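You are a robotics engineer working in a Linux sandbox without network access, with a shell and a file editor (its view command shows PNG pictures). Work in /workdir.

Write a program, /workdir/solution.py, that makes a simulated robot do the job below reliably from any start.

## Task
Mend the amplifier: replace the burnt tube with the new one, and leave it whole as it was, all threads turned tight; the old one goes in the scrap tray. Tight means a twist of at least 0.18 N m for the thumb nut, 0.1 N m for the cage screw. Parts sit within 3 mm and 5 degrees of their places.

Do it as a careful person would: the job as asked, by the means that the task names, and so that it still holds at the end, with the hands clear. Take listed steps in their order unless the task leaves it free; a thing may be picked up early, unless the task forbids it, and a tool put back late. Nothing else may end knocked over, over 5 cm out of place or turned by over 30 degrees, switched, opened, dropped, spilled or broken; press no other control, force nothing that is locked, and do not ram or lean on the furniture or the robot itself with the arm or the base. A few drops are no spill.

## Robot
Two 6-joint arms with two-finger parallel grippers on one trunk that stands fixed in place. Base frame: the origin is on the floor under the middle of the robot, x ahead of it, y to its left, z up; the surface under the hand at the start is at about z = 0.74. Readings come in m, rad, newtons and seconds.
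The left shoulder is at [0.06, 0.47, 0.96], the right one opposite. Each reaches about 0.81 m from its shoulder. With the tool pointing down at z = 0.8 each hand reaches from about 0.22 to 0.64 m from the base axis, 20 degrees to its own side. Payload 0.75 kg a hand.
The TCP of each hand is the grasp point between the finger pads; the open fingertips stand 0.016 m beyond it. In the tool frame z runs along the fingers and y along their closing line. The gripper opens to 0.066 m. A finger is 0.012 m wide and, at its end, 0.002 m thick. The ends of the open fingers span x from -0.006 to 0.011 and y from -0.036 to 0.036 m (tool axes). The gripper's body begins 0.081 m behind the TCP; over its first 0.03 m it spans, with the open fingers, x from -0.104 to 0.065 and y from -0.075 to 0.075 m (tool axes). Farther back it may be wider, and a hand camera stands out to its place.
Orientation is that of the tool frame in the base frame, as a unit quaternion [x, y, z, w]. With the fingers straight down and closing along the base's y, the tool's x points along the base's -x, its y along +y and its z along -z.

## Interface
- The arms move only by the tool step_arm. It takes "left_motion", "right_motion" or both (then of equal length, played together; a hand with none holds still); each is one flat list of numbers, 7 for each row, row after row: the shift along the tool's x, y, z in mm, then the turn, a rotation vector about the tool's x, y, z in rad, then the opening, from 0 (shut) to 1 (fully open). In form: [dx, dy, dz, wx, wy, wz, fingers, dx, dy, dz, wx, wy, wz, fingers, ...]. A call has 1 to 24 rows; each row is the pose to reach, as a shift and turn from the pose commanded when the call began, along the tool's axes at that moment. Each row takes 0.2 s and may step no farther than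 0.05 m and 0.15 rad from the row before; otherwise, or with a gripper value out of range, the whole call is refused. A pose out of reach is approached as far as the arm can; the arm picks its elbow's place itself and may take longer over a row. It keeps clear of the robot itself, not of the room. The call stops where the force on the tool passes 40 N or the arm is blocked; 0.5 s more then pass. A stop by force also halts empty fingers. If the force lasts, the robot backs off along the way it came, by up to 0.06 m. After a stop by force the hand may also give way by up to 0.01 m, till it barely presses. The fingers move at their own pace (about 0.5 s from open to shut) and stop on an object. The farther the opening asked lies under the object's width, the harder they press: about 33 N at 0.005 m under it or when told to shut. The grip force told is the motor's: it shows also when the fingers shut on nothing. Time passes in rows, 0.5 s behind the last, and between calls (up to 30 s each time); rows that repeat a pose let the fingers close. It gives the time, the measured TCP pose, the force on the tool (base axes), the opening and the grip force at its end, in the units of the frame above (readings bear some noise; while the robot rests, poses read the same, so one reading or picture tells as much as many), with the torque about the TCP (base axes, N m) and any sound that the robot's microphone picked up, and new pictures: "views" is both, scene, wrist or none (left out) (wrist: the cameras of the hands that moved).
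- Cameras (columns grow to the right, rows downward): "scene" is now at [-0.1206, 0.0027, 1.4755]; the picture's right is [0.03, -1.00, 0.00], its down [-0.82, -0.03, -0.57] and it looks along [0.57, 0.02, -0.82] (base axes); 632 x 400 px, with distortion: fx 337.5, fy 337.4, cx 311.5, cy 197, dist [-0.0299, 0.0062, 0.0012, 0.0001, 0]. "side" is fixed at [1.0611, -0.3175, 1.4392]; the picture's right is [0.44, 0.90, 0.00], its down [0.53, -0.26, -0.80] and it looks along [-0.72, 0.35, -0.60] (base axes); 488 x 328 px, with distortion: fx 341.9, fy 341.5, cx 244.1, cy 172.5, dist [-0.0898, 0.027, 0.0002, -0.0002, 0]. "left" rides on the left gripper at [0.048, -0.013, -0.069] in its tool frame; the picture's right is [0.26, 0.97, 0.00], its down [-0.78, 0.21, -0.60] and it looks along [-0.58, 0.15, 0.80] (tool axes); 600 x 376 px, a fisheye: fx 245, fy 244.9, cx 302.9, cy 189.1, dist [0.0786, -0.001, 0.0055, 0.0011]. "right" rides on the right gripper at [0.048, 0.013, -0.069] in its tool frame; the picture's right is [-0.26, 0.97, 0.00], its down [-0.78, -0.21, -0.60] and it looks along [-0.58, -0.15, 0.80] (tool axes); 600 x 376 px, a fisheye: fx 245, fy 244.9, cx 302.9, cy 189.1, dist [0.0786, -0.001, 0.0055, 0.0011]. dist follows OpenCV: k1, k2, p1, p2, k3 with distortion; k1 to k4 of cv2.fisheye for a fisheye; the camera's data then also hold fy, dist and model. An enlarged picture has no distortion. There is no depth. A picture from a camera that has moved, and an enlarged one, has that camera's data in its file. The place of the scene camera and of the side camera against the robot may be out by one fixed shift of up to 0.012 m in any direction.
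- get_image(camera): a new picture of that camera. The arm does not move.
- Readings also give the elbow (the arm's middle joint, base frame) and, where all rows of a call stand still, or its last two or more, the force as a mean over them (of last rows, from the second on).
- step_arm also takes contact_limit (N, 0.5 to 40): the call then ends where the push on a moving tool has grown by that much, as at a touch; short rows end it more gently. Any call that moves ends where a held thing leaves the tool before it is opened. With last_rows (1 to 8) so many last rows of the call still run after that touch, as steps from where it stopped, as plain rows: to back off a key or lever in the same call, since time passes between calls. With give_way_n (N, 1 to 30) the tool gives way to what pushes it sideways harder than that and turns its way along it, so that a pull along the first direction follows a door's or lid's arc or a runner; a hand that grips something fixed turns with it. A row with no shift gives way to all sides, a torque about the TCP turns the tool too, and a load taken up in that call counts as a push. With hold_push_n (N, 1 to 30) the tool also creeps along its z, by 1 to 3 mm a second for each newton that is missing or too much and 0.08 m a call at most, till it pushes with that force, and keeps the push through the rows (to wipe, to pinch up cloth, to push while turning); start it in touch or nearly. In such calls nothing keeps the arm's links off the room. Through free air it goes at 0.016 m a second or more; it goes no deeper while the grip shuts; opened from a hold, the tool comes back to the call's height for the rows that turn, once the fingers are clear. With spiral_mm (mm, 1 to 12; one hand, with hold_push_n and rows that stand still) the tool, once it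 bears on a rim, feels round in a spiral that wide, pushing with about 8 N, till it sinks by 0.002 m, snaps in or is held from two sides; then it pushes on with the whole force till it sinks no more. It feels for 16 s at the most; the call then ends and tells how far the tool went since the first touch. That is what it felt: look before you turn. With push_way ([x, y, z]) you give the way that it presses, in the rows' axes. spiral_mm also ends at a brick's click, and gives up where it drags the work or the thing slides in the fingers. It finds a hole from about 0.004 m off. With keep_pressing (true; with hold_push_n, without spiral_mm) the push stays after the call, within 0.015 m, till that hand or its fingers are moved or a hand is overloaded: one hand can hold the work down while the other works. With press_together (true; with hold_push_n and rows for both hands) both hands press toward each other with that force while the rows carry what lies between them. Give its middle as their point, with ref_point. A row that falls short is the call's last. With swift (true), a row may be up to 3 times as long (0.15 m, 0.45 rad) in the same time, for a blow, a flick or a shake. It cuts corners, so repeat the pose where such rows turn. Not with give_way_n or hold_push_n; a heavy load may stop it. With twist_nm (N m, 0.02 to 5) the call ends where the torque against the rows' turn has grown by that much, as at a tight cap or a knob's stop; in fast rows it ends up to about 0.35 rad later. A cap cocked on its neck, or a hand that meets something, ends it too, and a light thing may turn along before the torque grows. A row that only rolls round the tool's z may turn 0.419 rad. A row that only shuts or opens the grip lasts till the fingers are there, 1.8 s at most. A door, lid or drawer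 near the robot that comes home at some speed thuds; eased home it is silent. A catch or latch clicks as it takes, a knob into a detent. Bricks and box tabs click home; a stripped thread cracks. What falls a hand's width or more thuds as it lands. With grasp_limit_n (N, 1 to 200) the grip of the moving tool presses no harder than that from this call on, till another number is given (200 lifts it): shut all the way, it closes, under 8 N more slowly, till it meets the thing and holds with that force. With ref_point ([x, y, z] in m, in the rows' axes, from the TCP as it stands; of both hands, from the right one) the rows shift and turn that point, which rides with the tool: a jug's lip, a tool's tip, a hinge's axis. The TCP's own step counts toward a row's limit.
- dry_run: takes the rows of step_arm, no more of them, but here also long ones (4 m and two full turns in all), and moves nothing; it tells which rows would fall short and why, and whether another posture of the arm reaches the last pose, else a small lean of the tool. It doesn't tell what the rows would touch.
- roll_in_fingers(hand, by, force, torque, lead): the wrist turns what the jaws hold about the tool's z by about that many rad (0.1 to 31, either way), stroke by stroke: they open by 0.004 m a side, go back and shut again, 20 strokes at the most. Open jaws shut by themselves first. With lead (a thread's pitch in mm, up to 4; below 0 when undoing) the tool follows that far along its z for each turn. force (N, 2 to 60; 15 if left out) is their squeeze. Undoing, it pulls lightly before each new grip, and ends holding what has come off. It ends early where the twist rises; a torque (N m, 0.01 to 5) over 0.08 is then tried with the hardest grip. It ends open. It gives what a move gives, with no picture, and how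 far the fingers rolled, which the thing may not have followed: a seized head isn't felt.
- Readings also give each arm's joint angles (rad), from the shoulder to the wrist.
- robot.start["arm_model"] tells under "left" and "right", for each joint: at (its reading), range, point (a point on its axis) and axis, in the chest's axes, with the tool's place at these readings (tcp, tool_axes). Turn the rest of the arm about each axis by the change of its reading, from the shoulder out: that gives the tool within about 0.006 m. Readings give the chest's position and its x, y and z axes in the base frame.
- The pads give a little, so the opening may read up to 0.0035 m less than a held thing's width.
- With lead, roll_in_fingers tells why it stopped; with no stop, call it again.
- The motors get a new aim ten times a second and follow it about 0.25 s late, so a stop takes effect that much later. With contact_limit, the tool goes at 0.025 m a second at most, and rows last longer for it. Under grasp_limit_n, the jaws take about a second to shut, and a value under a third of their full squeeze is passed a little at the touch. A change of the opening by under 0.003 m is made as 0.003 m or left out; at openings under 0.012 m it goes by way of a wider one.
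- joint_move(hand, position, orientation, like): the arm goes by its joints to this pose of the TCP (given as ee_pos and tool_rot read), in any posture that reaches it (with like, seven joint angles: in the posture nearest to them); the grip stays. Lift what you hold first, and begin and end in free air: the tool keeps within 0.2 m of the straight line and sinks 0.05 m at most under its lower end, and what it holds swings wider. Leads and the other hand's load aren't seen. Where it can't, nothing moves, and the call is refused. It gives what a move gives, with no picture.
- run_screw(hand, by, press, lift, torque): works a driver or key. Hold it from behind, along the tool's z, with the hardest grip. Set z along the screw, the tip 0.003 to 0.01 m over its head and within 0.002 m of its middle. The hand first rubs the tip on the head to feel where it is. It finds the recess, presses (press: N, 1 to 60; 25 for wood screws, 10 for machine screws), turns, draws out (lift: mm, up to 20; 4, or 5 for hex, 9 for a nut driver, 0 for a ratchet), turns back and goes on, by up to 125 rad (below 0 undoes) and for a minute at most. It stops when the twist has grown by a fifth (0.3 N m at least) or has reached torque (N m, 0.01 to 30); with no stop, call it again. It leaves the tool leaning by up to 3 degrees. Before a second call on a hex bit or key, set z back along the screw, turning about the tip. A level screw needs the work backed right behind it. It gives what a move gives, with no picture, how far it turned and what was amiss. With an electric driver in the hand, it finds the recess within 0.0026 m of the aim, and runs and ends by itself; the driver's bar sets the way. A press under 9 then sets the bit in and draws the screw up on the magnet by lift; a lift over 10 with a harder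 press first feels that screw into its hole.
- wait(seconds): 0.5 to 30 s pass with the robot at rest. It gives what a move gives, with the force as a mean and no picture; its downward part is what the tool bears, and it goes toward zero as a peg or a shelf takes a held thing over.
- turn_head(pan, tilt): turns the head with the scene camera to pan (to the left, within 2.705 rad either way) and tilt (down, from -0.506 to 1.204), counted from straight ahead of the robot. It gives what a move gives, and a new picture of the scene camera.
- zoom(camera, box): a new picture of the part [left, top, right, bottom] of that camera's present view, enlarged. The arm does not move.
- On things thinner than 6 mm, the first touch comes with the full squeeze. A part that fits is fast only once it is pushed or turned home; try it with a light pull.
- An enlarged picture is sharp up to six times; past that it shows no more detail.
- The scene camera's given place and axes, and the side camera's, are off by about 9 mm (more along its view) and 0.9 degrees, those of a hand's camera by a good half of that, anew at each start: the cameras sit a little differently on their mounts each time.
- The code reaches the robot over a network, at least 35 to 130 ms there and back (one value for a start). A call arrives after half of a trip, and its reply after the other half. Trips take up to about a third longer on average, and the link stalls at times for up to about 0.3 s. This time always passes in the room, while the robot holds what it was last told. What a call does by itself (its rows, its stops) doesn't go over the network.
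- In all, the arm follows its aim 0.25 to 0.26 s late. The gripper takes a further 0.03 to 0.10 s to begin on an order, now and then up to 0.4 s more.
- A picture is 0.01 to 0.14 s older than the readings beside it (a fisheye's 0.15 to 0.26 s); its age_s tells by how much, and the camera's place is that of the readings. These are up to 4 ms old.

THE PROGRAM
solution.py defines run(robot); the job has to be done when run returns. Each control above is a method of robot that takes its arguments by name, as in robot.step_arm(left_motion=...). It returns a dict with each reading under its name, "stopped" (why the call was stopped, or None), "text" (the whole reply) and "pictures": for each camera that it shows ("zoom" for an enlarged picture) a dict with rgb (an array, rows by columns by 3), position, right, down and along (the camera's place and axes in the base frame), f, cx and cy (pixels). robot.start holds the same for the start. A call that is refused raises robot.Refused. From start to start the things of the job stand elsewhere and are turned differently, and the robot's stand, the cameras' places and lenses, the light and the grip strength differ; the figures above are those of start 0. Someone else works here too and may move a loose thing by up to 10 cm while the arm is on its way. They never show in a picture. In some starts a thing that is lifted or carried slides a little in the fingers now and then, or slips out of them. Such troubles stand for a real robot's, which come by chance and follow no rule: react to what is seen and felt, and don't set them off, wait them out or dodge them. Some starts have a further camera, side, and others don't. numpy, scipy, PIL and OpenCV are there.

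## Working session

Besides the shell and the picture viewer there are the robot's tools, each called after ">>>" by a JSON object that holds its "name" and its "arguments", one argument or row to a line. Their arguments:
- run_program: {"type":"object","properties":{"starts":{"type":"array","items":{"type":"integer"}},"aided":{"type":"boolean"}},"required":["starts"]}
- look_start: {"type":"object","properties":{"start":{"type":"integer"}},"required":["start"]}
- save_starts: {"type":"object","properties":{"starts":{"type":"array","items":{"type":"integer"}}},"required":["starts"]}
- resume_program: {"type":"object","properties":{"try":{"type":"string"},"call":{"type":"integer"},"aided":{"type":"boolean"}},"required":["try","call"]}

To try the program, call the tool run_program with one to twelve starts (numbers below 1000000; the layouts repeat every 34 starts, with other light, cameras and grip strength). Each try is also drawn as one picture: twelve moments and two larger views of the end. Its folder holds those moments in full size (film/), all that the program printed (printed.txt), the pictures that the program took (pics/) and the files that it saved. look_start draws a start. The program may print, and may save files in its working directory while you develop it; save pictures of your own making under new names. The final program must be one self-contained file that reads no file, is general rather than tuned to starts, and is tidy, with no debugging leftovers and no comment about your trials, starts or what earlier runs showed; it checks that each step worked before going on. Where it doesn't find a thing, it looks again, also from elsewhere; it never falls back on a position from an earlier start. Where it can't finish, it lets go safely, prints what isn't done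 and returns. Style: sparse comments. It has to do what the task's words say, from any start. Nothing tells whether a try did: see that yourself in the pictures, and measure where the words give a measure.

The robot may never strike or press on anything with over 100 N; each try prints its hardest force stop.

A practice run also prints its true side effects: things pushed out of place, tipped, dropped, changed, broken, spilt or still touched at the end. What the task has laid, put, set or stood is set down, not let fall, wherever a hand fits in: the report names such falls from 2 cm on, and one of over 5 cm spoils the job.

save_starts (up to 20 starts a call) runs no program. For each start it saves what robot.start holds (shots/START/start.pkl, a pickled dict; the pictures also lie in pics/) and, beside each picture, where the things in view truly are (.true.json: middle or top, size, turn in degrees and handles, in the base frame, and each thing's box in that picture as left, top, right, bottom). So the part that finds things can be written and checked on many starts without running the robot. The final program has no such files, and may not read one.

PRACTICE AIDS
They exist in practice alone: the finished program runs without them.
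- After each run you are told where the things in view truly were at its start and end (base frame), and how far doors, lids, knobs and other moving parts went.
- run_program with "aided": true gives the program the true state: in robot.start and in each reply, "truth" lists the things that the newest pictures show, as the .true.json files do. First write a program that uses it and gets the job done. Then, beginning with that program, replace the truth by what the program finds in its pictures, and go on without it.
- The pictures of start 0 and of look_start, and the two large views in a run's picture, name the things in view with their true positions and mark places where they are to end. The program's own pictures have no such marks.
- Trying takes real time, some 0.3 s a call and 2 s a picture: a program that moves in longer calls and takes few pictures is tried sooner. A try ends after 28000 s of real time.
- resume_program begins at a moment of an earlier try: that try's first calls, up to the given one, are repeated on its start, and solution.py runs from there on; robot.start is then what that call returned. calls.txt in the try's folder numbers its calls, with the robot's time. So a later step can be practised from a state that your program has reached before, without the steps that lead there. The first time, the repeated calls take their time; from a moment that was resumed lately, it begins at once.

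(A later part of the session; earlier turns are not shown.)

```bash
cd /workdir; cat src/g_job.py
```

```text
# ---------------------------------------------------------------- the job

# Left-hand poses (x, y, yaw) for a look over the table; the right hand mirrors them.
SURVEY_POSES = [(0.44, 0.42, -2.2), (0.44, 0.24, -1.2), (0.30, 0.10, -2.4), (0.26, 0.12, -0.9), (0.27, 0.26, -0.3), (0.27, 0.42, 0.5)]
HIGH = 0.98
GROUND = box(shift(0, 0, TABLE), (4000, 4000, 200), (0, 0, -100))
ROBOT = box(shift(0, 0, TABLE), (310, 1200, 280), (0, 0, 0))
SCREW, GLASS, BASE = 0.011, 0.026, 0.033

# Where a tube changes hands, and the tool's poses on it: over its top, and across its base.
MEETING = frame(rot(-X * np.pi / 4), (0.28, 0, 1.0))
END_GRIP = frame(DOWN, Z * 0.046) @ shift(-0.003, 0, -TIP)
PADS = np.array([0.0023, 0, 0.005])
SIDE_GRIP = frame(np.c_[Z, X, Y], Z * 0.009) @ shift(*-PADS)
TUBE_POINTS = np.vstack([ring(radius, z, count=12)[:, :3] for radius, z in ((4, -14), (10, -10), (16.5, 0), (16.5, 18), (13, 61), (9, 70), (0, 74))])


class Job:
    def __init__(self, robot):
        self.cell = Cell(robot)
        self.left, self.right = self.cell.arms
        self.views, self.amp, self.tables, self.threads, self.grips, self.homes, self.parked = {}, {}, {}, {}, {}, {}, {}

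    # ------------------------------------------------------------ getting to know the place

    def calibrate(self):
        cell, views = self.cell, []
        for arm in cell.arms:
            cell.anchor(arm, arm.q + arm.sag(arm.q))
        for k in range(len(CALIBRATION_POSES)):
            paths = {}
            for arm, index in zip(cell.arms, (k, k - 7)):
                x, y, z, yaw, *lean = CALIBRATION_POSES[index]
                paths[arm] = arm.route(frame(down(arm.sign * yaw, (arm.sign * lean[0], lean[1], 0)), (x, arm.sign * y, z)))
            cell.play(paths, hold=3)
            for arm in cell.arms:
                if arm.adrift:
                    cell.anchor(arm, arm.q + arm.sag(arm.q))
                views.append(cell.look(arm))
        self.views = {arm: [view for view in views if view.owner is arm] for arm in cell.arms}
        masks = {arm: own_parts(own) for arm, own in self.views.items()}
        if fit_errors(cell.arms, views, pair_up(views, [features(view, masks[view.owner]) for view in views])) < 1500:
            raise Trouble('the pictures have too little in common')

    def rest(self, arm):
        arm.travel(frame(down(-0.5 * arm.sign), (0.3, 0.38 * arm.sign, 1.06)), HIGH + 0.03)

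    def survey(self, arm):
        """New pictures of a hand's side of the table."""
        self.rest(self.right if arm is self.left else self.left)
        if arm.held is None:
            arm.set_grip(OPEN)
        views = []
        for x, y, yaw in SURVEY_POSES:
            upright = down(arm.sign * yaw)
            arm.travel(arm.leaned(frame(rot(upright[:, 1] * 0.3) @ upright, (x, arm.sign * y, 1.05))), HIGH + 0.03, hold=2)
            views.append(self.cell.look(arm))
        if arm.held is None:
            self.views[arm] = views
        return views

    def find_amp(self):
        amp, merit = find_cage(self.views[self.left] + self.views[self.right], STRAP)
        if merit < 0.04:
            for arm in self.cell.arms:
                self.survey(arm)
            raise Trouble('the amplifier is not in sight')
        for arm in self.cell.arms:
            views = facing(self.views[arm], amp[:3, 3], 6)
            self.amp[arm] = fit(cage_shape, amp, views, (6, 6, 5), (0, 0, 2), 0.7)[0] if len(views) > 1 else amp
            self.tables[arm] = Table(self.views[arm], self.amp[arm])

    def look_round(self, arm, shape, guess, top, radius, reach=6, rolls=(-2.1, 0.0, 2.1)):
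        """Find a round part from above, from sides that cancel the camera's own error."""
        point, views = apply(guess, Z * top * MM), []
        for roll in sorted(rolls, key=lambda r: -r * np.sign(arm.q[5])):
            hover = arm.over(point + Z * 0.022, roll)
            if views:
                arm.roll(roll, hold=1)
            elif norm((hover - arm.pose)[:2, 3]) < 0.02:
                arm.go(arm.rolled(hover, arm.q[5]))
                arm.roll(roll, hold=1)
            else:
                arm.travel(hover, HIGH, hold=2)
            views.append(self.cell.zoom(arm, point, radius + reach * MM))
        pose, merit = sight(shape, guess, views, reach, top)
        return pose if merit > 0.2 else None

    # ------------------------------------------------------------ screws

    def thread_of(self, post, rise=0.0):
        """Bring the better placed hand over a screw."""
        lean = lambda arm: norm(arm.leaned(frame(DOWN, (self.amp[arm] @ POSTS[post])[:3, 3] + TIPS))[:2, 2]) + 1e-3 * (arm.sign > 0) * (2 * post - 1)
        arm = min(self.cell.arms, key=lean)
        self.rest(self.right if arm is self.left else self.left)
        arm.set_grip(0.04)
        head = self.look_round(arm, screw_shape, self.amp[arm] @ POSTS[post] @ shift(0, 0, rise), 4, 0.008)
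        if head is None:
            raise Trouble('a cage screw is not in sight')
        thread = Thread(arm, head[:3, 3] - Z * rise, SCREW, 0.004, rise)
        thread.feel_seat()
        return thread

    def undo_screw(self, post):
        thread = self.threads[post] = self.thread_of(post)
        thread.undo(TURNS + 0.4)
        thread.arm.let_go(thread.opening, 0.03)

    def do_screw(self, post):
        thread = self.threads[post] = self.thread_of(post, TURNS * PITCH)
        thread.do_up(0.1)
        thread.arm.let_go(thread.opening, 0.03)

    # ------------------------------------------------------------ carrying and parking

    def obstacles(self, arm, but=None):
        """Boxes round the amplifier and what is parked."""
        return amp_boxes(self.amp[arm]) + [ROBOT] + [b for part, pose in self.parked.items() if part is not but for b in part.boxes(pose)]

    def parking(self, part, held, boxes):
        """A place on bare table for a part that the left hand holds."""
        arm, amp = self.left, self.amp[self.left]
        shoulder, hand = arm.chain.points[1], hand_points(part.grip + 0.012)
        rim = oblong(*part.size[:2], 0, count=6)[:, :3]

        def cost(spot):
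            pose, room = spot
            free = clearance(apply(pose, rim), boxes)
            return (0.3 * abs(norm((pose[:3, 3] - shoulder)[:2]) - 0.4) - 2 * min(room, part.margin) - min(free, part.distance)
                    + 0.2 * (apply(inv(amp), pose[:3, 3])[:2] + [0.15, -0.02]).clip(0).sum() + 0.01 * abs(heading(pose[:2, 0] @ amp[:2, :2])))

        yaws = heading(amp[:, 0]) + np.radians([0, 22, 45, 68, 90, 112])
        for pose, _ in sorted(self.tables[arm].free_spots(*part.size[:2], yaws, 0.008), key=cost):
            pose = moved(pose, Z * part.origin)
            grip = pose @ inv(held)
            if (all(arm.reaches(moved(grip, Z * up)) for up in (0, 0.14)) and clearance(apply(grip, hand), boxes) > 0.015
                    and clearance(apply(pose, rim), boxes) > 0.02 and arm.allowed(moved(grip, -X * 0.01))):
                return pose
        raise Trouble(f'there is no room for the {part.name}')

    def grasp(self, arm, pose, part, width, clear, spare=0.016, within=1.2 * MM):
        """Come down on a part from a clear height and grip it."""
        arm.set_grip(width + spare)
        arm.travel(arm.above(pose, clear + 0.014), HIGH)
        arm.hover(pose, clear, within=1.5 * MM)
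        if arm.lower(pose, step=6 * MM) > 4 * MM:
            arm.go(arm.above(pose, clear + 0.014))
            raise Trouble('something is in the way of the fingers')
        if norm(gap(arm.pose, pose)[:3] * [1, 1, 0.4]) > within:
            arm.hover(pose, within=within, upright=0.4)
        arm.set_grip(0)
        if not arm.holds(width):
            arm.let_go(width + spare, clear + 0.014)
            raise Trouble('the fingers did not get hold')
        arm.held = inv(arm.pose) @ part
        arm.held[1, 3] = 0

    def park(self, part):
        arm = self.left
        spot = self.parking(part, arm.held, self.obstacles(arm))
        pose, foot = spot @ inv(arm.held), apply(arm.held, -Z * part.origin)
        if part is CAGE:
            arm.go(arm.raised(moved(arm.pose, (pose - arm.pose)[:3, 3] * [0.6, 0.6, 0]), 0), step=0.02)
        arm.travel(moved(pose, Z * 0.035), max(arm.height() - 0.004, HIGH - 0.03), step=0.02)
        arm.hover(moved(pose, Z * 0.018), point=foot, within=2 * MM)
        if arm.lower(pose, 0.004, foot) > 0.016:
            raise Trouble(f'the {part.name} does not reach the table')
        now = arm.pose @ arm.held
        self.parked[part] = flat_pose(*now[:2, 3], spot[2, 3], heading(now[:, 0]))
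        arm.let_go(part.grip + 0.016)

    def look_about(self, arm, point, height=HIGH - 0.03):
        """Wide pictures all round a spot."""
        arm.set_grip(OPEN)
        views = []
        for roll in np.array([2.1, 0, -2.1]) * (1 if arm.q[5] > 0 else -1):
            if views:
                arm.roll(roll, hold=1)
            else:
                arm.travel(arm.over(np.r_[point[:2], height], roll), HIGH, hold=2)
            views.append(self.cell.look(arm))
        return views

    def table_in(self, arm, views, z):
        return Table(views, self.amp[arm], z, self.tables[arm].tint)

    def spot_part(self, part, views):
        """Where a parked part lies in some views, or None."""
        last = self.parked[part]
        if part is CAGE:
            guesses = [find_cage(views, TABLE + part.origin, (0.1, 0.72), (-0.1, 0.8))[0]]
        else:
            table = self.table_in(self.left, views, TABLE + part.size[2] * MM)
            odd = (np.abs(table.bright) > 0.4) | (np.hypot(table.red, table.yellow) > 0.17)
            guesses = table.oblongs(odd & (self.tables[self.left].room > 0), ~odd & np.isfinite(table.red), *np.multiply(part.size[:2], 0.9))
        guesses = [last] + [moved(M, Z * (last - M)[2, 3]) for M in guesses if M is not None]
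        fits = [fit(part.shape, M, views, (9, 9, 0), (0, 0, 6 * (part is not NUT)), 0.7) for M in guesses]
        pose, merit = max(fits, key=lambda found: found[1] - 0.3 * norm((found[0] - last)[:3, 3]))
        turn = heading(last[:, 0]) - heading(pose[:, 0])
        return pose @ frame(rot(Z * (turn if part is NUT else turn - wrap(turn, np.pi)))) if merit > part.merit else None

    def find_part(self, part):
        arm = self.left
        for _ in range(3):
            last = self.parked[part]
            pose = self.spot_part(part, self.look_about(arm, last[:3, 3], 0.98 if part is CAGE else 0.93))
            if pose is None:
                pose = self.spot_part(part, self.survey(arm))
            if pose is not None:
                self.parked[part] = pose
                if norm((pose - last)[:2, 3]) < 0.03:
                    return pose
        raise Trouble(f'the {part.name} is not in sight')

    def fetch(self, part):
        """Take a parked part up again, with the grip that it came off with."""
        arm, found = self.left, self.find_part(part)
        boxes, hand = self.obstacles(arm, part), hand_points(part.grip + 0.016)

        def merit(turn):
            pose = found @ frame(rot(Z * turn)) @ self.grips[part]
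            return min(clearance(apply(pose, hand), boxes), 0.02) - 0.002 * abs(turn) - (not all(arm.reaches(moved(pose, Z * up)) for up in (0, 0.1)))

        found = found @ frame(rot(Z * max(np.arange(-np.pi, np.pi, np.pi / 8 if part is NUT else np.pi), key=merit)))
        pose = found @ self.grips[part]
        pose = moved(pose, Z * max(0, TABLE + 0.002 - apply(pose, hand)[:, 2].min()))
        self.grasp(arm, pose, found, part.grip, 0.026 if part is CAGE else 0.018)
        del self.parked[part]

    def in_hand(self, part, guess, *ranges):
        """How the left camera sees the part that its hand holds; a wider range has to fit clearly better."""
        arm = self.left
        view = self.cell.zoom(arm, (arm.pose @ guess)[:3, 3], 0.032 if part is NUT else 0.06)
        fits = [fit(part.shape, arm.pose @ guess, [view], *limits, 0.3) for limits in ranges]
        pose, merit = fits[int(np.argmax([merit - 0.04 * k for k, (_, merit) in enumerate(fits)]))]
        return inv(arm.pose) @ pose, merit

    def pull_off_stud(self, part, pose):
        """Lift a gripped part straight off the stud, noting how it sat; tells whether it came."""
        arm = self.left
        arm.held, start = inv(arm.pose) @ pose, arm.pose
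        self.grips[part] = shift(*-inv(arm.held)[:2, 3], 0) @ inv(arm.held)
        self.homes[part] = pose, arm.held, *self.in_hand(part, arm.held, ((2, 2, 1), (0, 0, 2 * (part is BAR))))
        arm.go(moved(start, Z * 0.016), step=0.004, hold=1)
        if (arm.pose - start)[2, 3] < 0.006 or not arm.holds(part.grip):
            return False
        arm.go(moved(start, Z * 0.045), step=0.008)
        return True

    def put_over_stud(self, part, entry):
        """Fetch a part and bring it down over the stud, which it meets at a height."""
        arm, (home, held, first, clear) = self.left, self.homes[part]
        self.fetch(part)
        arm.travel(moved(home @ inv(arm.held), Z * 0.045), HIGH - 0.02, step=0.02, hold=1)
        for _ in range(4):
            seen, merit = self.in_hand(part, arm.held @ inv(held) @ first, ((4, 0, 1), (0, 0, 0)), ((6, 0, 10), (0, 10, 0)))
            if merit > 0.6 * clear:
                arm.held = held @ inv(first) @ seen
            if self.insert(arm, home @ inv(arm.held), arm.held[:3, 3], entry) < 0.003:
                return
            arm.go(moved(arm.pose, Z * 0.03), step=0.008, hold=1)
        raise Trouble(f'the {part.name} does not go over the stud')

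    def insert(self, arm, pose, point, entry, depth=0.0):
        """Lower a held part past an entry, feeling round if it rests there; tells how high it has stayed."""
        arm.hover(moved(pose, Z * (entry + 0.006)), point=point, within=1.0 * MM, upright=0.25)
        first = max(entry - 0.008, depth)
        if arm.lower(moved(pose, Z * first), 0.002, point) + first < entry - 0.004:
            return arm.lower(moved(pose, Z * depth), 0.004, point) + depth
        arm.feel_in()
        return arm.height(point) - apply(pose, point)[2]

    # ------------------------------------------------------------ the cage

    def cage_picture(self, cage):
        return self.cell.zoom(None, apply(cage, [(x, y, z) for x in (-0.126, 0.126) for y, z in ((-0.051, -0.124), (0.02, 0))]), 0.025)

    def see_cage(self):
        """Correct the held cage's place in the fingers by the head camera."""
        arm = self.left
        cage = self.head_error @ arm.pose @ arm.held
        views = [self.cage_picture(cage)]
        cage = fit(cage_frame_shape, cage, views, (14, 0, 10), (0, 6, 0), 0.7)[0]
        cage, merit = fit(cage_front_shape, cage, views, (2, 0, 2), (0.6, 1, 1), 0.4)
        if merit > 0.6 * self.cage_merit:
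            arm.held = inv(arm.pose) @ inv(self.head_error) @ cage

    def cage_off(self):
        arm, amp = self.left, self.amp[self.left]
        self.rest(self.right)
        views = [self.cage_picture(amp)]
< truncated lines 294-386 >
... return clearance(apply(pose, hand_points(GLASS + 0.012)), others) * all(self.left.reaches(moved(pose, Z * up), 0.15) for up in (0, 0.05))

    def seat_grip(self):
        return max((frame(rot(Z * turn)) @ END_GRIP for turn in np.arange(0, 2 * np.pi, np.pi / 8)), key=self.seat_room)

    def pull_tube(self):
        arm, socket = self.left, self.deck @ SOCKETS[self.burnt]
        self.grasp(arm, socket @ self.seat_grip(), socket, GLASS, 0.034, 0.012)
        start = arm.pose
        for force in (8, 14, 20, 26, 32):
            arm.push(-force, hold=1)
            if (arm.pose - start)[2, 3] > 0.005:
                break
        else:
            raise Trouble('the burnt tube does not come out')
        arm.go(moved(start, Z * 0.06), step=0.012)
        if not arm.holds(GLASS):
            raise Lost('the burnt tube has slipped')

    def present(self, arm):
        """Carry the held tube to where it changes hands."""
        pose = MEETING @ inv(spun(arm.held, -X if arm is self.left else Z))
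        arm.travel(pose, 1.02, step=0.02, hold=1)

    def see_tube(self, shape, guess, views, shifts, turns, grain=0.3):
        """A fit whose y is toward the first camera; the tube keeps the roll of the guess."""
        pose, merit = fit(shape, spun(guess, views[0].eye - guess[:3, 3]), views, shifts, turns, grain)
        return spun(pose, guess[:3, 1]), merit

    def side_view(self, tube):
        return self.cell.zoom(self.right, apply(tube, Z * 0.016), 0.05)

    def take_by_base(self):
        """The right hand takes hold of the tube that the left one presents."""
        arm, giver = self.right, self.left
        tube, views = giver.pose @ giver.held, []
        grip = lambda back: spun(tube, MEETING[:3, 1]) @ SIDE_GRIP @ shift(0, 0, -back)
        arm.set_grip(OPEN)
        for back, reach in ((0.075, 14), (0.04, 4)):
            arm.travel(grip(back), 1.03 if norm((grip(back) - arm.pose)[:3, 3]) > 0.08 else 0, hold=2)
            views.append(self.side_view(tube))
            tube, merit = self.see_tube(tube_foot_shape, tube, views[::-1], (reach, reach / 2, reach), (0, reach / 2, 0))
        if merit < 0.25:
            raise Trouble('the tube is not in the left hand')
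        arm.go(grip(0), step=0.015)
        arm.hover(grip(0), within=1.2 * MM)
        arm.set_grip(0)
        if not arm.holds(BASE):
            raise Trouble('the right hand did not get hold')
        arm.held = inv(arm.pose) @ tube
        arm.held[1, 3] = 0

    def withdraw(self, arm, back=0.05):
        arm.held = None
        arm.set_grip(OPEN)
        arm.go(arm.pose @ shift(0, 0, -back), step=0.015, hold=1)

    def bring_down(self, spots, boxes, width):
        """Lower the right hand's tube till it lies at one of some level poses."""
        arm, hand, ways = self.right, hand_points(width + 0.01), []
        held = spun(arm.held, Z) @ shift(0, 0, 0.03)
        for spot in spots:
            for pitch in np.radians([0, -12, 12, -24, 24]):
                for roll in np.radians(range(-45, 46, 15)):
                    pose = spot @ frame(rot(Y * (1.62 + pitch)) @ rot(Z * (roll - np.pi / 2))) @ inv(held)
                    points = apply(pose, np.vstack([apply(arm.held, TUBE_POINTS), hand]))
                    up = spot[2, 3] - points[:, 2].min()
                    ways.append((up + 0.004 * abs(roll) - 2 * min(clearance(points + Z * up, boxes), 0.01), moved(pose, Z * up)))
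        pose = self.first_possible(arm, ways)
        arm.travel(arm.raised(pose, 0.05), HIGH, step=0.02)
        arm.hover(moved(pose, Z * 0.036), within=2.5 * MM)
        if arm.lower(pose, 0.003) > 0.012:
            arm.go(arm.raised(pose, 0.06))
            raise Trouble('something is in the way of the tube')

    def first_possible(self, arm, ways):
        """Of some costs and poses near the table, the cheapest pose that the hand can take."""
        asked = 0
        for _, pose in sorted(ways, key=lambda way: way[0]):
            if asked < 60 and all(arm.reaches(moved(pose, Z * up)) for up in (0, 0.05)):
                asked += 1
                if arm.allowed(pose):
                    return pose
        raise Trouble(f'the {arm.side} hand cannot get there')

    def locate_tray(self):
        """The tray as it stands now, seen past the tube in the right hand."""
        arm = self.right
        see = lambda views: find_tray(self.table_in(arm, views, TABLE + 0.032), views)
        tray, merit = see(self.views[arm])
        if merit > 0.35:
            yaw = heading(tray[:3, 3] - arm.chain.points[1]) - np.pi / 2
            arm.travel(arm.leaned(frame(down(yaw), tray[:3, 3] + Z * 0.21) @ shift(0.01, -0.14, 0)), HIGH, hold=2)
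            tray, merit = see([self.cell.look(arm)])
        if merit < 0.45:
            tray, merit = see(self.survey(arm))
        if merit < 0.35:
            raise Trouble('the scrap tray is not in sight')
        return tray

    def scrap_tube(self):
        arm, tray = self.right, self.locate_tray()
        rim = [box(tray, size, np.multiply(middle, (s, s, 1))) for s in (1, -1) for size, middle in (((6, 140, 32), (52, 0, -16)), ((110, 6, 32), (0, 67, -16)))]
        spots = [tray @ flat_pose(0, y, -0.028, yaw) for yaw in np.arange(12) * np.pi / 6 for y in (0, 0.014, -0.014)]
        self.bring_down(spots, rim + self.obstacles(arm), BASE)
        view = self.cell.look(arm)
        floor = apply(tray, np.mgrid[-0.046:0.047:0.004, -0.062:0.063:0.004, -0.028:-0.027].reshape(3, -1).T)
        uv = view.project(floor[view.inside(view.project(floor)) & ~view.hides(floor)])
        _, green, blue = np.log(view.sample(view.rgb, uv) + 14.0).T
        note('yellow', len(uv), np.percentile(green - blue - self.tables[arm].tint[1], [10, 30, 50, 90]))
        if np.mean(green - blue - self.tables[arm].tint[1] > 0.25) < 0.7:
            arm.go(arm.raised(arm.pose, 0.06))
            raise Trouble('the scrap tray is not under the tube')
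        arm.let_go(BASE + 0.01, 0.05)

    def locate_tube(self):
        """The new tube, checked by a close look, and a map of the table round it."""
        arm, views, refuted = self.right, self.views[self.right], []
        xy = self.tables[arm].xy
        for attempt in range(8):
            allowed = np.all([norm(xy - arm.chain.points[1, :2]) < 0.68] + [norm(xy - spot) > 0.03 for spot in refuted], 0)
            guess = find_tube(self.table_in(arm, views, TABLE + 0.015), views, allowed)[0]
            for _ in range(2 * (guess is not None)):
                spot = apply(guess, Z * 0.03)
                close = self.look_about(arm, spot, 0.93)
                table = self.table_in(arm, close, TABLE + 0.015)
                guess, merit = find_tube(table, close, allowed & (norm(xy - spot[:2]) < 0.14))
                note('close', merit)
                if guess is None:
                    break
                if norm((apply(guess, Z * 0.03) - spot)[:2]) < 0.04:
                    sharp = [self.cell.zoom(arm, apply(guess, Z * 0.03), 0.055)]
                    tube, merit = fit(tube_shape, guess, sharp, (2, 2, 2), (2, 2, 0), 0.3)
                    if merit > 0.36:
                        return guess, table
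                    refuted.append(spot[:2])
                    break
            if attempt % 2:
                views, refuted = self.survey(arm), refuted if attempt < 5 else []
        raise Trouble('the new tube is not in sight')

    def tube_grips(self, tube, table):
        """Costs and poses of the right hand on a loose tube: across its base, or else on its glass."""
        axis = apply(tube, np.outer(np.linspace(-0.01, 0.07, 17), Z))[:, :2]
        apart = norm(table.xy[:, :, None] - axis).min(-1)
        tall = (table.yellow > 0.4) | (table.red > 0.3) | ((table.bright < -0.45) & (table.red + table.yellow < -0.1) & (apart > 0.028))
        heights = TABLE + ndimage.maximum_filter(np.maximum(0.02 * (table.yellow > 0.08), 0.033 * tall) * ~table.amp, 2)
        boxes, ways = self.obstacles(self.right), []
        other = apply(END_GRIP, hand_points(0.045))
        for site, width, extra in ((0.0, BASE, 0.0), (0.034, GLASS, 0.012)):
            hand = hand_points(width + 0.012)
            for pitch in np.radians([0, -15, 15, -30, 30, -50]):
                for flip in (0, np.pi):
                    grip = shift(0, 0, site) @ SIDE_GRIP @ about(PADS, Y * pitch) @ about(PADS, Z * flip)
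                    if not site and norm(apply(grip, hand)[:, None] - apply(frame(rot(Z * np.pi / 2)), other)).min() < 0.015:
                        continue
                    for roll in np.radians(range(-180, 180, 12)):
                        for back in (0, 0.004, 0.007):
                            pose = spun(tube, -Z) @ frame(rot(Z * roll)) @ grip @ shift(0, 0, -back)
                            if pose[2, 2] < -0.62:
                                points = apply(pose, hand)
                                crowding = max(0, (table.at(heights, points) - points[:, 2]).max() + 0.002) + max(0, 0.01 - clearance(points, boxes))
                                ways.append((3 * crowding + extra + 0.3 * back + 0.006 * norm(pose[:2, 2]) + 0.0003 * flip, pose))
        return ways

    def pick_tube(self):
        """Get the new tube into the right hand, by its base."""
        arm = self.right
        self.rest(self.left)
        for _ in range(3):
            tube, table = self.locate_tube()
            pose = self.first_possible(arm, self.tube_grips(tube, table))
            width = BASE if apply(inv(tube) @ pose, PADS)[2] < 0.025 else GLASS
            note('grip', width, np.degrees(pose[:2, 2]).round(1), (inv(tube) @ pose)[:3].round(3).tolist())
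            self.grasp(arm, pose, tube, width, 0.034, 0.012, 1.5 * MM)
            arm.go(moved(arm.pose, Z * 0.03), step=0.008, hold=1)
            if not arm.holds(width):
                raise Lost('the new tube has slipped')
            if width == BASE:
                return
            spots = sorted(self.tables[arm].free_spots(90, 60, np.arange(8) * np.pi / 4, 0.02),
                           key=lambda spot: 0.3 * norm(spot[0][:2, 3] - (0.36, -0.34)) - min(spot[1], 0.05))
            self.bring_down([spot for spot, _ in spots[:24]], self.obstacles(arm), GLASS)
            arm.let_go(GLASS + 0.01, 0.05)
            self.views[arm] = self.look_about(arm, arm.pose[:3, 3])
        raise Trouble('the base of the new tube is out of reach')

    def take_by_top(self, grip=None):
        """The left hand takes hold of the tube that the right one presents."""
        arm, giver = self.left, self.right
        tube, views = giver.pose @ giver.held, []
        arm.set_grip(OPEN)
        away = spun(tube, MEETING[:3, 0]) @ END_GRIP @ shift(0, 0, -0.045)
        if norm((arm.pose - away)[:3, 3]) > 0.06:
            arm.travel(away, 1.05)
        else:
            arm.go(arm.rolled(away, arm.q[5]))
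        for roll in np.array([2.1, 0, -2.1]) * (1 if arm.q[5] > 0 else -1):
            arm.roll(roll, hold=1)
            views.append(self.cell.zoom(arm, apply(tube, Z * 0.04), 0.045))
        tube, merit = self.see_tube(tube_shape, tube, views, (10, 10, 10), (8, 8, 0), 0.5)
        if merit < 0.35:
            raise Trouble('the tube is not in the right hand')
        pose = arm.rolled(tube @ END_GRIP @ shift(0.003, 0, 0), arm.q[5]) @ shift(-0.003, 0, 0) if grip is None else tube @ grip
        arm.roll(arm.need(pose)[5])
        arm.go(pose, step=0.015)
        arm.hover(pose, within=1.0 * MM)
        arm.set_grip(0)
        if not arm.holds(GLASS):
            raise Trouble('the left hand did not get hold')
        arm.held = inv(arm.pose) @ tube

    def inspect_tube(self):
        """Turn the left hand's tube before the right camera to learn how it sits and where its key line is."""
        arm, rows, misses, line = self.left, [], [], np.zeros(180)
        outward = ring(1 / MM, 0, count=180)[:, :3]
        wall = 0.0167 * outward + Z * np.linspace(0.0025, 0.0145, 9)[:, None, None]
        for roll in np.linspace(2.62, -2.62, 6) * (1 if arm.q[5] > 0 else -1):
            arm.roll(roll, hold=2)
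            guess = arm.pose @ arm.held
            view = self.side_view(guess)
            tube, merit = self.see_tube(tube_foot_shape, guess, [view], (8, 4, 12), (0, 8, 0))
            if merit > 0.3:
                local, front = inv(guess) @ tube, unit(apply(inv(tube), view.eye) * [1, 1, 0])
                across = np.cross(Z, front)
                rows.append([*across[:2], 1])
                misses.append([local[:3, 3] @ across, local[:3, 2] @ across, local[2, 3]])
                strip = np.log(view.sample(view.grey, view.project(apply(tube, wall))) + 14)
                lighter = np.sort(strip - np.maximum(np.roll(strip, 8, 1), np.roll(strip, -8, 1)), 0)[1]
                line += (lighter - 0.35).clip(0) * (outward @ front - 0.45).clip(0)
        if len(rows) < 5 or not line.any():
            raise Trouble('the key line of the tube is not in sight')
        offset, slant, _ = np.linalg.lstsq(rows, misses, rcond=None)[0].T
        note('misses', (np.array(misses) * 1000).round(1).tolist(), offset * 1000, np.degrees(slant), line.argmax() * 2, line[line > 0])
        key = (line * (outward @ outward[line.argmax()] > 0.96)) @ outward
        arm.held = arm.held @ spun(frame(rot(swing(Z, [*slant[:2], 1])), (*offset[:2], np.median(misses, 0)[2])), -key)

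    def hand_to_left(self):
        """Get the new tube into the left hand so that it can be plugged in."""
        self.present(self.right)
        grip = None
        for _ in range(4):
            self.take_by_top(grip)
            self.withdraw(self.right, 0.045)
            self.inspect_tube()
            held = self.left.held
            note('room', self.seat_room(inv(held)), np.degrees(norm(held[:2, 2])), apply(held, Z * 0.048))
            if self.seat_room(inv(held)) > 0.005 and norm(held[:2, 2]) < 0.06 and norm(apply(held, Z * 0.048) - (0.003, 0, 0.014)) < 0.007:
                return
            grip = self.seat_grip()
            self.left.roll(self.left.need(spun(self.left.pose, MEETING[:3, 0]))[5])
            self.take_by_base()
            self.withdraw(self.left, 0.045)
        raise Trouble('the new tube does not sit well in the fingers')

    def plug_tube(self):
        """Push the left hand's tube into the socket; tells whether it snapped home."""
        arm, socket = self.left, self.deck @ SOCKETS[self.burnt]
        pose, foot = socket @ inv(arm.held), arm.held[:3, 3]
        self.rest(self.right)
        arm.travel(moved(pose, Z * 0.05), HIGH, step=0.02)
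        self.cell.snapped = False
        if self.insert(arm, pose, foot, 0.014) < 0.0085:
            for force in (9, 12, 15, 18, 21):
                if not (self.cell.snapped or self.cell.cut):
                    arm.push(force, foot, hold=1)
        if not self.cell.snapped:
            arm.go(moved(pose, Z * 0.05), step=0.008)
            return False
        arm.let_go(GLASS + 0.012, 0.06)
        return True
```

```bash
cd /workdir; sed -n 205,305p src/g_job.py
```

```text
        arm = self.left
        for _ in range(3):
            last = self.parked[part]
            pose = self.spot_part(part, self.look_about(arm, last[:3, 3], 0.98 if part is CAGE else 0.93))
            if pose is None:
                pose = self.spot_part(part, self.survey(arm))
            if pose is not None:
                self.parked[part] = pose
                if norm((pose - last)[:2, 3]) < 0.03:
                    return pose
        raise Trouble(f'the {part.name} is not in sight')

    def fetch(self, part):
        """Take a parked part up again, with the grip that it came off with."""
        arm, found = self.left, self.find_part(part)
        boxes, hand = self.obstacles(arm, part), hand_points(part.grip + 0.016)

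        def merit(turn):
            pose = found @ frame(rot(Z * turn)) @ self.grips[part]
            return min(clearance(apply(pose, hand), boxes), 0.02) - 0.002 * abs(turn) - (not all(arm.reaches(moved(pose, Z * up)) for up in (0, 0.1)))

        found = found @ frame(rot(Z * max(np.arange(-np.pi, np.pi, np.pi / 8 if part is NUT else np.pi), key=merit)))
        pose = found @ self.grips[part]
        pose = moved(pose, Z * max(0, TABLE + 0.002 - apply(pose, hand)[:, 2].min()))
        self.grasp(arm, pose, found, part.grip, 0.026 if part is CAGE else 0.018)
        del self.parked[part]

    def in_hand(self, part, guess, *ranges):
        """How the left camera sees the part that its hand holds; a wider range has to fit clearly better."""
        arm = self.left
        view = self.cell.zoom(arm, (arm.pose @ guess)[:3, 3], 0.032 if part is NUT else 0.06)
        fits = [fit(part.shape, arm.pose @ guess, [view], *limits, 0.3) for limits in ranges]
        pose, merit = fits[int(np.argmax([merit - 0.04 * k for k, (_, merit) in enumerate(fits)]))]
        return inv(arm.pose) @ pose, merit

    def pull_off_stud(self, part, pose):
        """Lift a gripped part straight off the stud, noting how it sat; tells whether it came."""
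        arm = self.left
        arm.held, start = inv(arm.pose) @ pose, arm.pose
        self.grips[part] = shift(*-inv(arm.held)[:2, 3], 0) @ inv(arm.held)
        self.homes[part] = pose, arm.held, *self.in_hand(part, arm.held, ((2, 2, 1), (0, 0, 2 * (part is BAR))))
        arm.go(moved(start, Z * 0.016), step=0.004, hold=1)
        if (arm.pose - start)[2, 3] < 0.006 or not arm.holds(part.grip):
            return False
        arm.go(moved(start, Z * 0.045), step=0.008)
        return True

    def put_over_stud(self, part, entry):
        """Fetch a part and bring it down over the stud, which it meets at a height."""
        arm, (home, held, first, clear) = self.left, self.homes[part]
        self.fetch(part)
        arm.travel(moved(home @ inv(arm.held), Z * 0.045), HIGH - 0.02, step=0.02, hold=1)
        for _ in range(4):
            seen, merit = self.in_hand(part, arm.held @ inv(held) @ first, ((4, 0, 1), (0, 0, 0)), ((6, 0, 10), (0, 10, 0)))
            if merit > 0.6 * clear:
                arm.held = held @ inv(first) @ seen
            if self.insert(arm, home @ inv(arm.held), arm.held[:3, 3], entry) < 0.003:
                return
            arm.go(moved(arm.pose, Z * 0.03), step=0.008, hold=1)
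        raise Trouble(f'the {part.name} does not go over the stud')

    def insert(self, arm, pose, point, entry, depth=0.0):
        """Lower a held part past an entry, feeling round if it rests there; tells how high it has stayed."""
        arm.hover(moved(pose, Z * (entry + 0.006)), point=point, within=1.0 * MM, upright=0.25)
        first = max(entry - 0.008, depth)
        if arm.lower(moved(pose, Z * first), 0.002, point) + first < entry - 0.004:
            return arm.lower(moved(pose, Z * depth), 0.004, point) + depth
        arm.feel_in()
        return arm.height(point) - apply(pose, point)[2]

    # ------------------------------------------------------------ the cage

    def cage_picture(self, cage):
        return self.cell.zoom(None, apply(cage, [(x, y, z) for x in (-0.126, 0.126) for y, z in ((-0.051, -0.124), (0.02, 0))]), 0.025)

    def see_cage(self):
        """Correct the held cage's place in the fingers by the head camera."""
        arm = self.left
        cage = self.head_error @ arm.pose @ arm.held
        views = [self.cage_picture(cage)]
        cage = fit(cage_frame_shape, cage, views, (14, 0, 10), (0, 6, 0), 0.7)[0]
        cage, merit = fit(cage_front_shape, cage, views, (2, 0, 2), (0.6, 1, 1), 0.4)
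        if merit > 0.6 * self.cage_merit:
            arm.held = inv(arm.pose) @ inv(self.head_error) @ cage

    def cage_off(self):
        arm, amp = self.left, self.amp[self.left]
        self.rest(self.right)
        views = [self.cage_picture(amp)]
        cage = fit(cage_frame_shape, amp, views, (25, 25, 0), (0, 0, 2), 0.7)[0]
        cage, self.cage_merit = fit(cage_front_shape, cage, views, (2.5, 6, 6), (1, 1, 1), 0.4)
        self.head_error = cage @ inv(amp)
        grips = [shift(0, 0, 0.024) @ frame(rot(-Y * lean) @ DOWN) for lean in np.arange(0, 0.8, 0.02)]
        self.grips[CAGE] = next((g for g in grips if arm.reaches(moved(amp @ g, Z * 0.145), 0.15)), grips[-1])
        self.grasp(arm, amp @ self.grips[CAGE], amp, CAGE.grip, 0.026, 0.024, 2 * MM)
        seated, arm.load = arm.pose, Z * 3.0
        arm.go(moved(seated, Z * 0.018), step=0.004, hold=1)
        if (arm.pose - seated)[2, 3] < 0.008:
            raise Trouble('the cage is held down')
        arm.go(*[moved(seated, Z * up - 0.004 * amp[:3, 1]) for up in (0.04, 0.145)], step=0.012)
        self.park(CAGE)
```

```bash
cd /workdir; cat src/f_thread.py src/d_parts.py src/e_find.py
```

```text
# ---------------------------------------------------------------- threads

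TURNS = 6
PITCH = 1 * MM
STROKE = 2.9


class Thread:
    """A screw or nut that one hand turns with its fingers; the seat is the middle of its underside when tight."""

    def __init__(self, arm, seat, width, height, rise=0.0):
        self.arm, self.seat, self.width, self.height, self.rise = arm, seat.copy(), width, height, rise
        self.opening = width + 0.008
        self.upright = arm.leaned(frame(DOWN, seat + Z * 0.004 + TIPS))[:3, :3]
        self.slope = norm(self.upright[:2, 2])

    def pose(self, roll, tips):
        """The hand about the part, with its fingertips at a height over the seat."""
        pivot = min(self.rise + self.height / 2, tips + 8 * MM)
        axis = frame(self.upright, self.seat + Z * pivot) @ shift(0, 0, pivot - tips - TIP)
        return self.arm.rolled(axis, roll) @ shift(-0.8 * MM, 0, 0)

    def lowest(self, pose):
        corners = [(x, s * (self.opening / 2 + 0.002), TIP) for x in finger_section(TIP, 0)[:2] for s in (1, -1)]
        return apply(pose, corners)[:, 2].min()

    def level_roll(self, wanted):
        """A roll near the wanted one; a leaning hand grips with both fingers at one height."""
        if self.slope < 0.06:
            return wanted
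        rolls = np.arange(-STROKE, STROKE + 0.05, 0.1)
        return min(rolls, key=lambda r: abs(self.pose(r, 0)[2, 1]) + 0.03 * abs(r - wanted))

    def feel_seat(self):
        arm, pose = self.arm, self.pose(self.level_roll(self.arm.q[5]), 0)
        arm.set_grip(self.opening)
        arm.hover(pose, 8 * MM + self.rise)
        if arm.lower(pose, 7 * MM) < -4.5 * MM:
            raise Trouble('nothing is under the fingers')
        self.seat[2] = self.lowest(arm.pose)

    def take(self, roll, clear=0.0):
        """Let go, turn the open hand to a roll and grip again, so far clear of the seat."""
        arm, roll = self.arm, self.level_roll(roll)
        spare = 0.3 * (self.rise + self.height - 4 * MM)
        low = max(clear + 0.3 * MM + spare, self.slope * (0.003 + spare))
        for attempt in range(16):
            if arm.grip == 0:
                arm.set_grip(self.opening)
            miss = arm.place(self.pose(roll, low))
            slack = attempt * 0.06 * MM
            if clear and self.lowest(arm.pose) - self.seat[2] < 0.2 * MM and miss[2] > 0.5 * MM:
                arm.bias[2] += 0.4 * MM
            if norm(miss[:2]) < 1.3 * MM + slack and -0.8 * MM - spare - slack < miss[2] < (0.6 * MM + spare + slack if clear else 1):
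                arm.set_grip(0)
                if arm.holds(self.width):
                    return
        raise Trouble('the fingers do not get hold of a threaded part')

    def turn(self, way, most=2 * STROKE, **options):
        """One stroke, tightening if way is 1; tells the turns made."""
        arm, spin = self.arm, way * self.arm.chain.spin
        self.take(-spin * STROKE, PITCH * (way > 0))
        begin = arm.q[5]
        # A leaning grip wobbles, and the head creeps out of the fingers the farther it is turned.
        room = self.rise - PITCH * (way > 0) + self.height - 1.2 * MM - self.slope * (self.width + MM)
        angle = np.clip(room / (0.22 * self.width * self.slope + 1e-9), 1.3, min(STROKE - spin * begin, most))
        arm.roll(begin + spin * angle, **options)
        turns = max(0, abs(arm.q[5] - begin) - (0 if arm.holds(self.width) else 0.6)) / (2 * np.pi)
        self.rise = float(np.clip(self.rise - way * turns * PITCH, 0, TURNS * PITCH))
        return turns

    def undo(self, turns):
        for _ in range(30):
            turns -= self.turn(-1, 2 * np.pi * turns)
            if turns < 0.05:
                return
        raise Trouble('a thread does not come undone')

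    def twist(self, angle, step, **options):
        """A short tightening turn with the deepest grip; tells whether it was stopped."""
        arm, spin = self.arm, self.arm.chain.spin
        self.take(float(np.clip(arm.q[5], -1.2, 1.2)))
        arm.roll(arm.aim[5] + spin * angle, step, **options)
        return 'torque' in (arm.cell.cut or '')

    def do_up(self, torque):
        """Turn the part down till it resists with a torque, then as tight as the fingers can."""
        turns = 0.0
        # The wrist's torque cannot be told in a far leaning hand, so there the turns are counted.
        while self.slope < 0.12 or turns < TURNS + 2:
            if turns > 2.5 * TURNS:
                raise Trouble('a thread does not come tight')
            turns += max(0.1, self.turn(1, twist_nm=0.085))
            if self.arm.cell.cut and self.rise < 1.5 * MM:
                self.rise = 0.0
                self.twist(1.0, 0.2)
                if self.twist(0.6, 0.08, twist_nm=torque):
                    break
        for _ in range(3):
            self.twist(0.7, 0.2)


# ---------------------------------------------------------------- the parts

TABLE = 0.74
STRAP = 0.92
SCREW_SPAN = 0.108

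# Places in the amplifier's axes: the origin is on the cage's strap, x runs to the right and y to the back.
POSTS = [shift(side * SCREW_SPAN, 0, 0) for side in (-1, 1)]
STUD = shift(-0.024, 0, -0.035)
SOCKETS = [shift(x, 0, -0.108) for x in (-0.06, 0.012)]


def screw_shape(eye):
    """A screw's head, with its underside at z = 0."""
    return np.vstack([ring(4.1, 4.0), ring(5.5, 2.6, LIGHT, facing=eye)])


def cage_shape(eye):
    """The top of the cage, with the strap at z = 0."""
    return np.vstack([edge((side * 45, s * 12, 0), (side * 124, s * 12, 0), count=18) for s in (1, -1) for side in (1, -1)]
                     + [oblong(252, 100, -2, count=30), oblong(77, 13, 29, count=12)]
                     + [ring(4.6, 3.5, LIGHT, (side * 108, 0), count=16) for side in (1, -1)])


def cage_frame_shape(eye):
    """The rims and corners of the cage's front, and its strap."""
    return np.vstack([edge((-122, y, z), (122, y, z), out * Z, DARK, 30) for y, z, out in ((-51, -10, -1), (-51, -124, -1), (-48, -112, 1))]
                     + [edge((s * 125.5, -50, -4), (s * 125.5, -50, -122), s * X, DARK, 24) for s in (1, -1)]
                     + [edge((side * 55, s * 12, 0), (side * 124, s * 12, 0)) for s in (1, -1) for side in (1, -1)])


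def cage_front_shape(eye):
    bars = [edge((x + s, -49.5, -16), (x + s, -49.5, -104), s * X, DARK, 7) for x in np.arange(-9, 10) * 11.3 for s in (1, -1)]
    return np.vstack([cage_frame_shape(eye), *bars])


def nut_shape(eye):
    """The thumb nut, with its underside at z = 0."""
    return np.vstack([ring(13.3, 16, count=48), ring(3.3, 16, count=20)])


def bar_shape(eye):
    """The retainer bar, with its top at z = 0."""
    return np.vstack([oblong(106, 36, 0, RED, count=22), ring(11, 0, -RED, (36, 0)), ring(11, 0, -RED, (-36, 0)), ring(3, 0, -RED, count=14)])


def socket_shape(eye):
    holes = [ring(1.65, 0, DARK, 8.7 * level((k + 0.5) * np.pi / 4)[:2], count=8) for k in range(8)]
    return np.vstack([ring(18, 0), *holes])


def tube_shape(eye):
    """A tube along z, with the underside of its base at z = 0."""
    return np.vstack([walls(16.5, 1, 17, eye, DARK, 12), walls(13, 24, 61, eye, count=5), dome(13, 61, eye),
                      ring(16.5, 0, facing=None if eye[2] < 0 else eye), ring(16.5, 18, facing=eye)])


def tube_foot_shape(eye):
    """The part of a tube that shows while its top is gripped."""
    return np.vstack([walls(16.5, 1, 17, eye, DARK, 14), walls(13, 22, 42, eye, count=14), walls(4, -13, -7, eye, DARK, 5),
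                      ring(16.5, 0, DARK, facing=eye, count=44), ring(13, 18, facing=eye, count=36)])


def tray_shape(eye):
    """The rim of the scrap tray."""
    return np.vstack([oblong(110, 140, 0, YELLOW, count=18), oblong(104, 134, 0, count=8)])


def amp_boxes(amp):
    return [box(amp, (280, 190, 56), (0, 36, -152)), box(amp, (250, 72, 80), (0, 90, -84)),
            box(amp, (10, 10, 104), (-24, 0, -72)), box(amp, (34, 34, 84), (66, 0, -82)),
            *[box(amp @ post, (14, 14, 122), (0, 0, -63)) for post in POSTS]]


@dataclass(frozen=True)
class Part:
    """A part that is taken off and parked."""
    name: str
    shape: object
    size: tuple       # mm
    origin: float     # height of its origin over its foot
    grip: float       # width between the fingers
    margin: float     # bare table wanted round it
    distance: float   # distance wanted from other things
    merit: float      # the least merit of a true fit

    def boxes(self, pose):
        return [box(pose, self.size, (0, 0, self.size[2] / 2 - self.origin / MM))]


CAGE = Part('cage', cage_shape, (252, 102, 154), 0.124, 0.014, 0.025, 0.22, 0.33)
NUT = Part('thumb nut', nut_shape, (27, 27, 16), 0.0, 0.027, 0.05, 0.09, 0.42)
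BAR = Part('retainer bar', bar_shape, (106, 36, 12), 0.012, 0.037, 0.04, 0.08, 0.27)


# ---------------------------------------------------------------- maps of level planes

class Plan:
    """A square grid over a part of the table; rows run along x."""

    def __init__(self, xs, ys, pitch):
        self.origin, self.pitch = np.array([xs[0], ys[0]]), pitch
        self.xy = np.stack(np.meshgrid(np.arange(*xs, pitch), np.arange(*ys, pitch), indexing='ij'), -1)

    def points(self, z):
        return np.dstack([self.xy, np.full(self.xy.shape[:2], z)])

    def paint(self, view, z, farthest=0.6):
        """The log colours that a view gives the plane at a height; NaN where it shows nothing."""
        points = self.points(z)
        uv, way = view.project(points), view.eye - points
        shown = view.inside(uv, 4) & (norm(way) < farthest) & (unit(way)[..., 2] > 0.45) & (view.sample(view.fingers, uv) == 0)
        colours = np.log(view.sample(view.rgb, uv).astype(np.float32) + 14)
        return np.where(shown[..., None], colours, np.float32('nan'))

    def at(self, image, points):
        index = (np.asarray(points)[..., :2] - self.origin) / self.pitch
        return ndimage.map_coordinates(image, np.moveaxis(index, -1, 0), order=1, mode='nearest')


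def middle(stack, share=0.5):
    """A quantile over the first axis that leaves out NaN."""
    count = np.isfinite(stack).sum(0)
    return np.take_along_axis(np.sort(stack, 0), (share * np.maximum(count - 1, 0) + 0.5).astype(int)[None], 0)[0]


def find_cage(views, height, xs=(0.1, 0.72), ys=(-0.4, 0.62)):
    """The cage, by two light screw heads on a dark strap at a height; its y points away from the robot."""
    plan = Plan(xs, ys, 0.002)
    round_it = [(np.round(4.2 * np.cos(a)).astype(int), np.round(4.2 * np.sin(a)).astype(int)) for a in np.arange(8) * np.pi / 4]
    greys = np.stack([plan.paint(view, height + 0.003, 0.45).mean(-1) for view in views])
    dots = [cv2.blur(g, (3, 3)) - np.max([np.roll(g, step, (0, 1)) for step in round_it], 0) for g in np.nan_to_num(greys, nan=9.0)]
    dots = np.where(np.isfinite(greys), np.clip(dots, 0, 0.3), np.nan)
    dot = np.nansum(dots, 0) / (np.isfinite(dots).sum(0) + 2)
    grey = np.nan_to_num(middle(greys), nan=5.0)
    peaks = np.argwhere(dot == ndimage.maximum_filter(dot, 9))
    peaks = peaks[np.argsort(-dot[tuple(peaks.T)])[:40]]
    best, pose = 0.0, None
    for i, a in enumerate(peaks):
        for b in peaks[:i]:
            A, B = plan.xy[tuple(a)], plan.xy[tuple(b)]
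            strap = plan.at(grey, A + np.r_[0.07:0.25:0.02, 0.75:0.94:0.02][:, None] * (B - A))
            score = np.sqrt(dot[tuple(a)] * dot[tuple(b)]) / (1 + (strap.std() / 0.15) ** 2)
            if abs(norm(B - A) - 2 * SCREW_SPAN) < 0.007 and strap.mean() < np.median(grey) - 0.2 and score > best:
                best, pose = score, flat_pose(*(A + B) / 2, height, heading(B - A))
    if pose is not None and pose[:2, 1] @ pose[:2, 3] < 0:
        pose = pose @ frame(rot(Z * np.pi))
    return pose, best


class Table(Plan):
    """Brightness, redness and yellowness of a level plane in one camera, each against the bare table."""

    def __init__(self, views, amp, z=TABLE, tint=None):
        super().__init__((0.1, 0.76), (-0.66, 0.78), 0.003)
        self.z = z
        u, v, _ = np.moveaxis(apply(inv(amp), self.points(z)), -1, 0)
        out = np.maximum(np.abs(u) - 0.14, np.abs(v - 0.036) - 0.095)
        self.amp = out < 0.004
        band = (out > 0.02) & (out < 0.3) & (v < 0.13) & (self.xy[..., 0] > 0.2)
        mix = np.array([[1 / 3, 1, 0], [1 / 3, -1, 1], [1 / 3, 0, -1]], np.float32)
        maps = np.stack([self.paint(view, z) @ mix for view in views])
        self.tint = np.nanmedian(maps[:, band, 1:], (0, 1)) if tint is None else tint
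        maps[..., 1:] -= self.tint
        for colours in maps:
            plain = band & (norm(colours[..., 1:]) < 0.06)
            colours[..., 0] -= np.median(colours[plain, 0]) if plain.sum() > 200 else np.nan
        self.bright, self.red, self.yellow = np.moveaxis(middle(maps), -1, 0)

    @cached_property
    def room(self):
        """How far each spot is from the nearest one that is not bare table."""
        bare = (np.abs(self.bright + 0.07) < 0.37) & (self.red + self.yellow > -0.15) & (np.maximum(self.red, self.yellow) < 0.13)
        return ndimage.distance_transform_edt(np.pad(ndimage.median_filter(bare, 5) & ~self.amp, 1))[1:-1, 1:-1] * self.pitch

    def free_spots(self, length, width, yaws, margin, step=5):
        """Poses at which an oblong (mm) lies on bare table, and the room that is left round it."""
        cover = np.stack(np.meshgrid(np.linspace(-length, length, 11), np.linspace(-width, width, 5), 0), -1).reshape(-1, 3) * MM / 2
        middles = self.points(self.z)[::step, ::step][self.room[::step, ::step] > width * MM / 2 + margin]
        for yaw in yaws:
            rooms = self.at(self.room, middles[:, None] + cover @ rot(Z * yaw).T).min(1)
            yield from ((flat_pose(*p, yaw), room) for p, room in zip(middles, rooms) if room > margin)

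    def oblongs(self, inner, outer, length, width, count=4):
        """Where an oblong (mm) covers most of one map while a band round it covers most of another."""
        reach = int((np.hypot(length, width) / 2 + 14) * MM / self.pitch)
        grid = np.stack(np.mgrid[-reach:reach + 1, -reach:reach + 1], -1) * self.pitch / MM
        yaws, scores = np.arange(0, np.pi, np.pi / 36), []
        for yaw in yaws:
            out = np.max(np.abs(grid @ rot(Z * yaw)[:2, :2]) - [length / 2, width / 2], -1)
            scores.append(np.prod([cv2.filter2D(image.astype(np.float32), -1, part / part.sum(), borderType=cv2.BORDER_CONSTANT)
                                   for image, part in ((inner, out <= 0), (outer, (out > 5) & (out < 14)))], 0))
        score, yaw, found = np.max(scores, 0), yaws[np.argmax(scores, 0)], []
        while len(found) < count and score.max() > 0.2:
            best = np.unravel_index(score.argmax(), score.shape)
            found.append(flat_pose(*self.xy[best], self.z, yaw[best]))
            score[norm(self.xy - self.xy[best]) < 0.4 * length * MM + 0.01] = 0
        return found


def sight(shape, pose, views, reach, top, grain=0.2):
    """Where a round part is: it is fitted in each view alone, and the rays through its top are crossed."""
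    for within in (reach, 1.5):
        fits = [fit(shape, pose, [view], (within, within, 0), grain=grain) for view in views]
        merit = min(merit for _, merit in fits)
        eyes = np.array([view.eye for view in views])
        rays = unit(np.array([apply(M, Z * top * MM) for M, _ in fits]) - eyes)
        point = meet(eyes, rays)
        pose = moved(pose, point - apply(pose, Z * top * MM))
    return pose, merit * (norm(np.cross(point - eyes, rays)).max() < 2 * MM)


def facing(views, point, count):
    """The nearest views that show a point."""
    shown = [v for v in views if v.inside(v.project(point), 30) and not v.hides(point[None])[0]]
    return sorted(shown, key=lambda v: norm(v.eye - point))[:count]


def find_tube(table, views, allowed):
    """A dark grey tube that lies on the table or stands in the block, and the merit of its fit."""
    dark = np.nan_to_num(-table.bright - 3 * (table.red + table.yellow), nan=1).clip(0, 1)
    wide = ndimage.minimum_filter(ndimage.uniform_filter(dark * ~table.amp, 3) > 0.5, 19)
    wide = ndimage.maximum_filter(wide, 21) | ndimage.binary_dilation(table.amp, iterations=4)
    guesses = [(M @ frame(rot(Z * turn) @ rot(Y * 1.66)) @ shift(0, 0, -0.033), (5, 8, 14), (18, 6, 0))
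               for M in table.oblongs(dark * (allowed & ~wide), np.where(wide, 0.6, 1 - dark), 72, 22) for turn in (0, np.pi)]
    guesses += [(moved(M, Z * 0.004), (10, 10, 3), (0, 0, 0))
                for M in table.oblongs(table.yellow < 0.06, (table.yellow > 0.08) & (table.bright > 0), 24, 24, 2)]
    fits = [fit(tube_shape, fit(tube_shape, M, near, *limits, 1.4)[0], near, *np.multiply(limits, 0.6), 0.7)
            for M, *limits in guesses if len(near := facing(views, M[:3, 3], 4)) > 1]
    # The screwdriver's handle is grey as well, but has orange ends.
    orange = lambda M: (table.at(np.nan_to_num(table.red), apply(M, np.outer(np.linspace(-0.012, 0.078, 30), Z))) > 0.3).sum() > 1
    return max((found for found in fits if not orange(found[0])), key=lambda found: found[1], default=(None, 0.0))


def find_tray(table, views):
    """The middle of the yellow tray's rim, and the merit of its fit."""
    yellow = table.yellow > 0.4
    fits = [fit(tray_shape, M, near, (14, 14, 0), (0, 0, 8), 0.7)
            for M in table.oblongs(yellow, ~yellow, 110, 140, 2) if (near := facing(views, M[:3, 3], 5))]
    return max(fits, key=lambda found: found[1], default=(None, 0.0))
```

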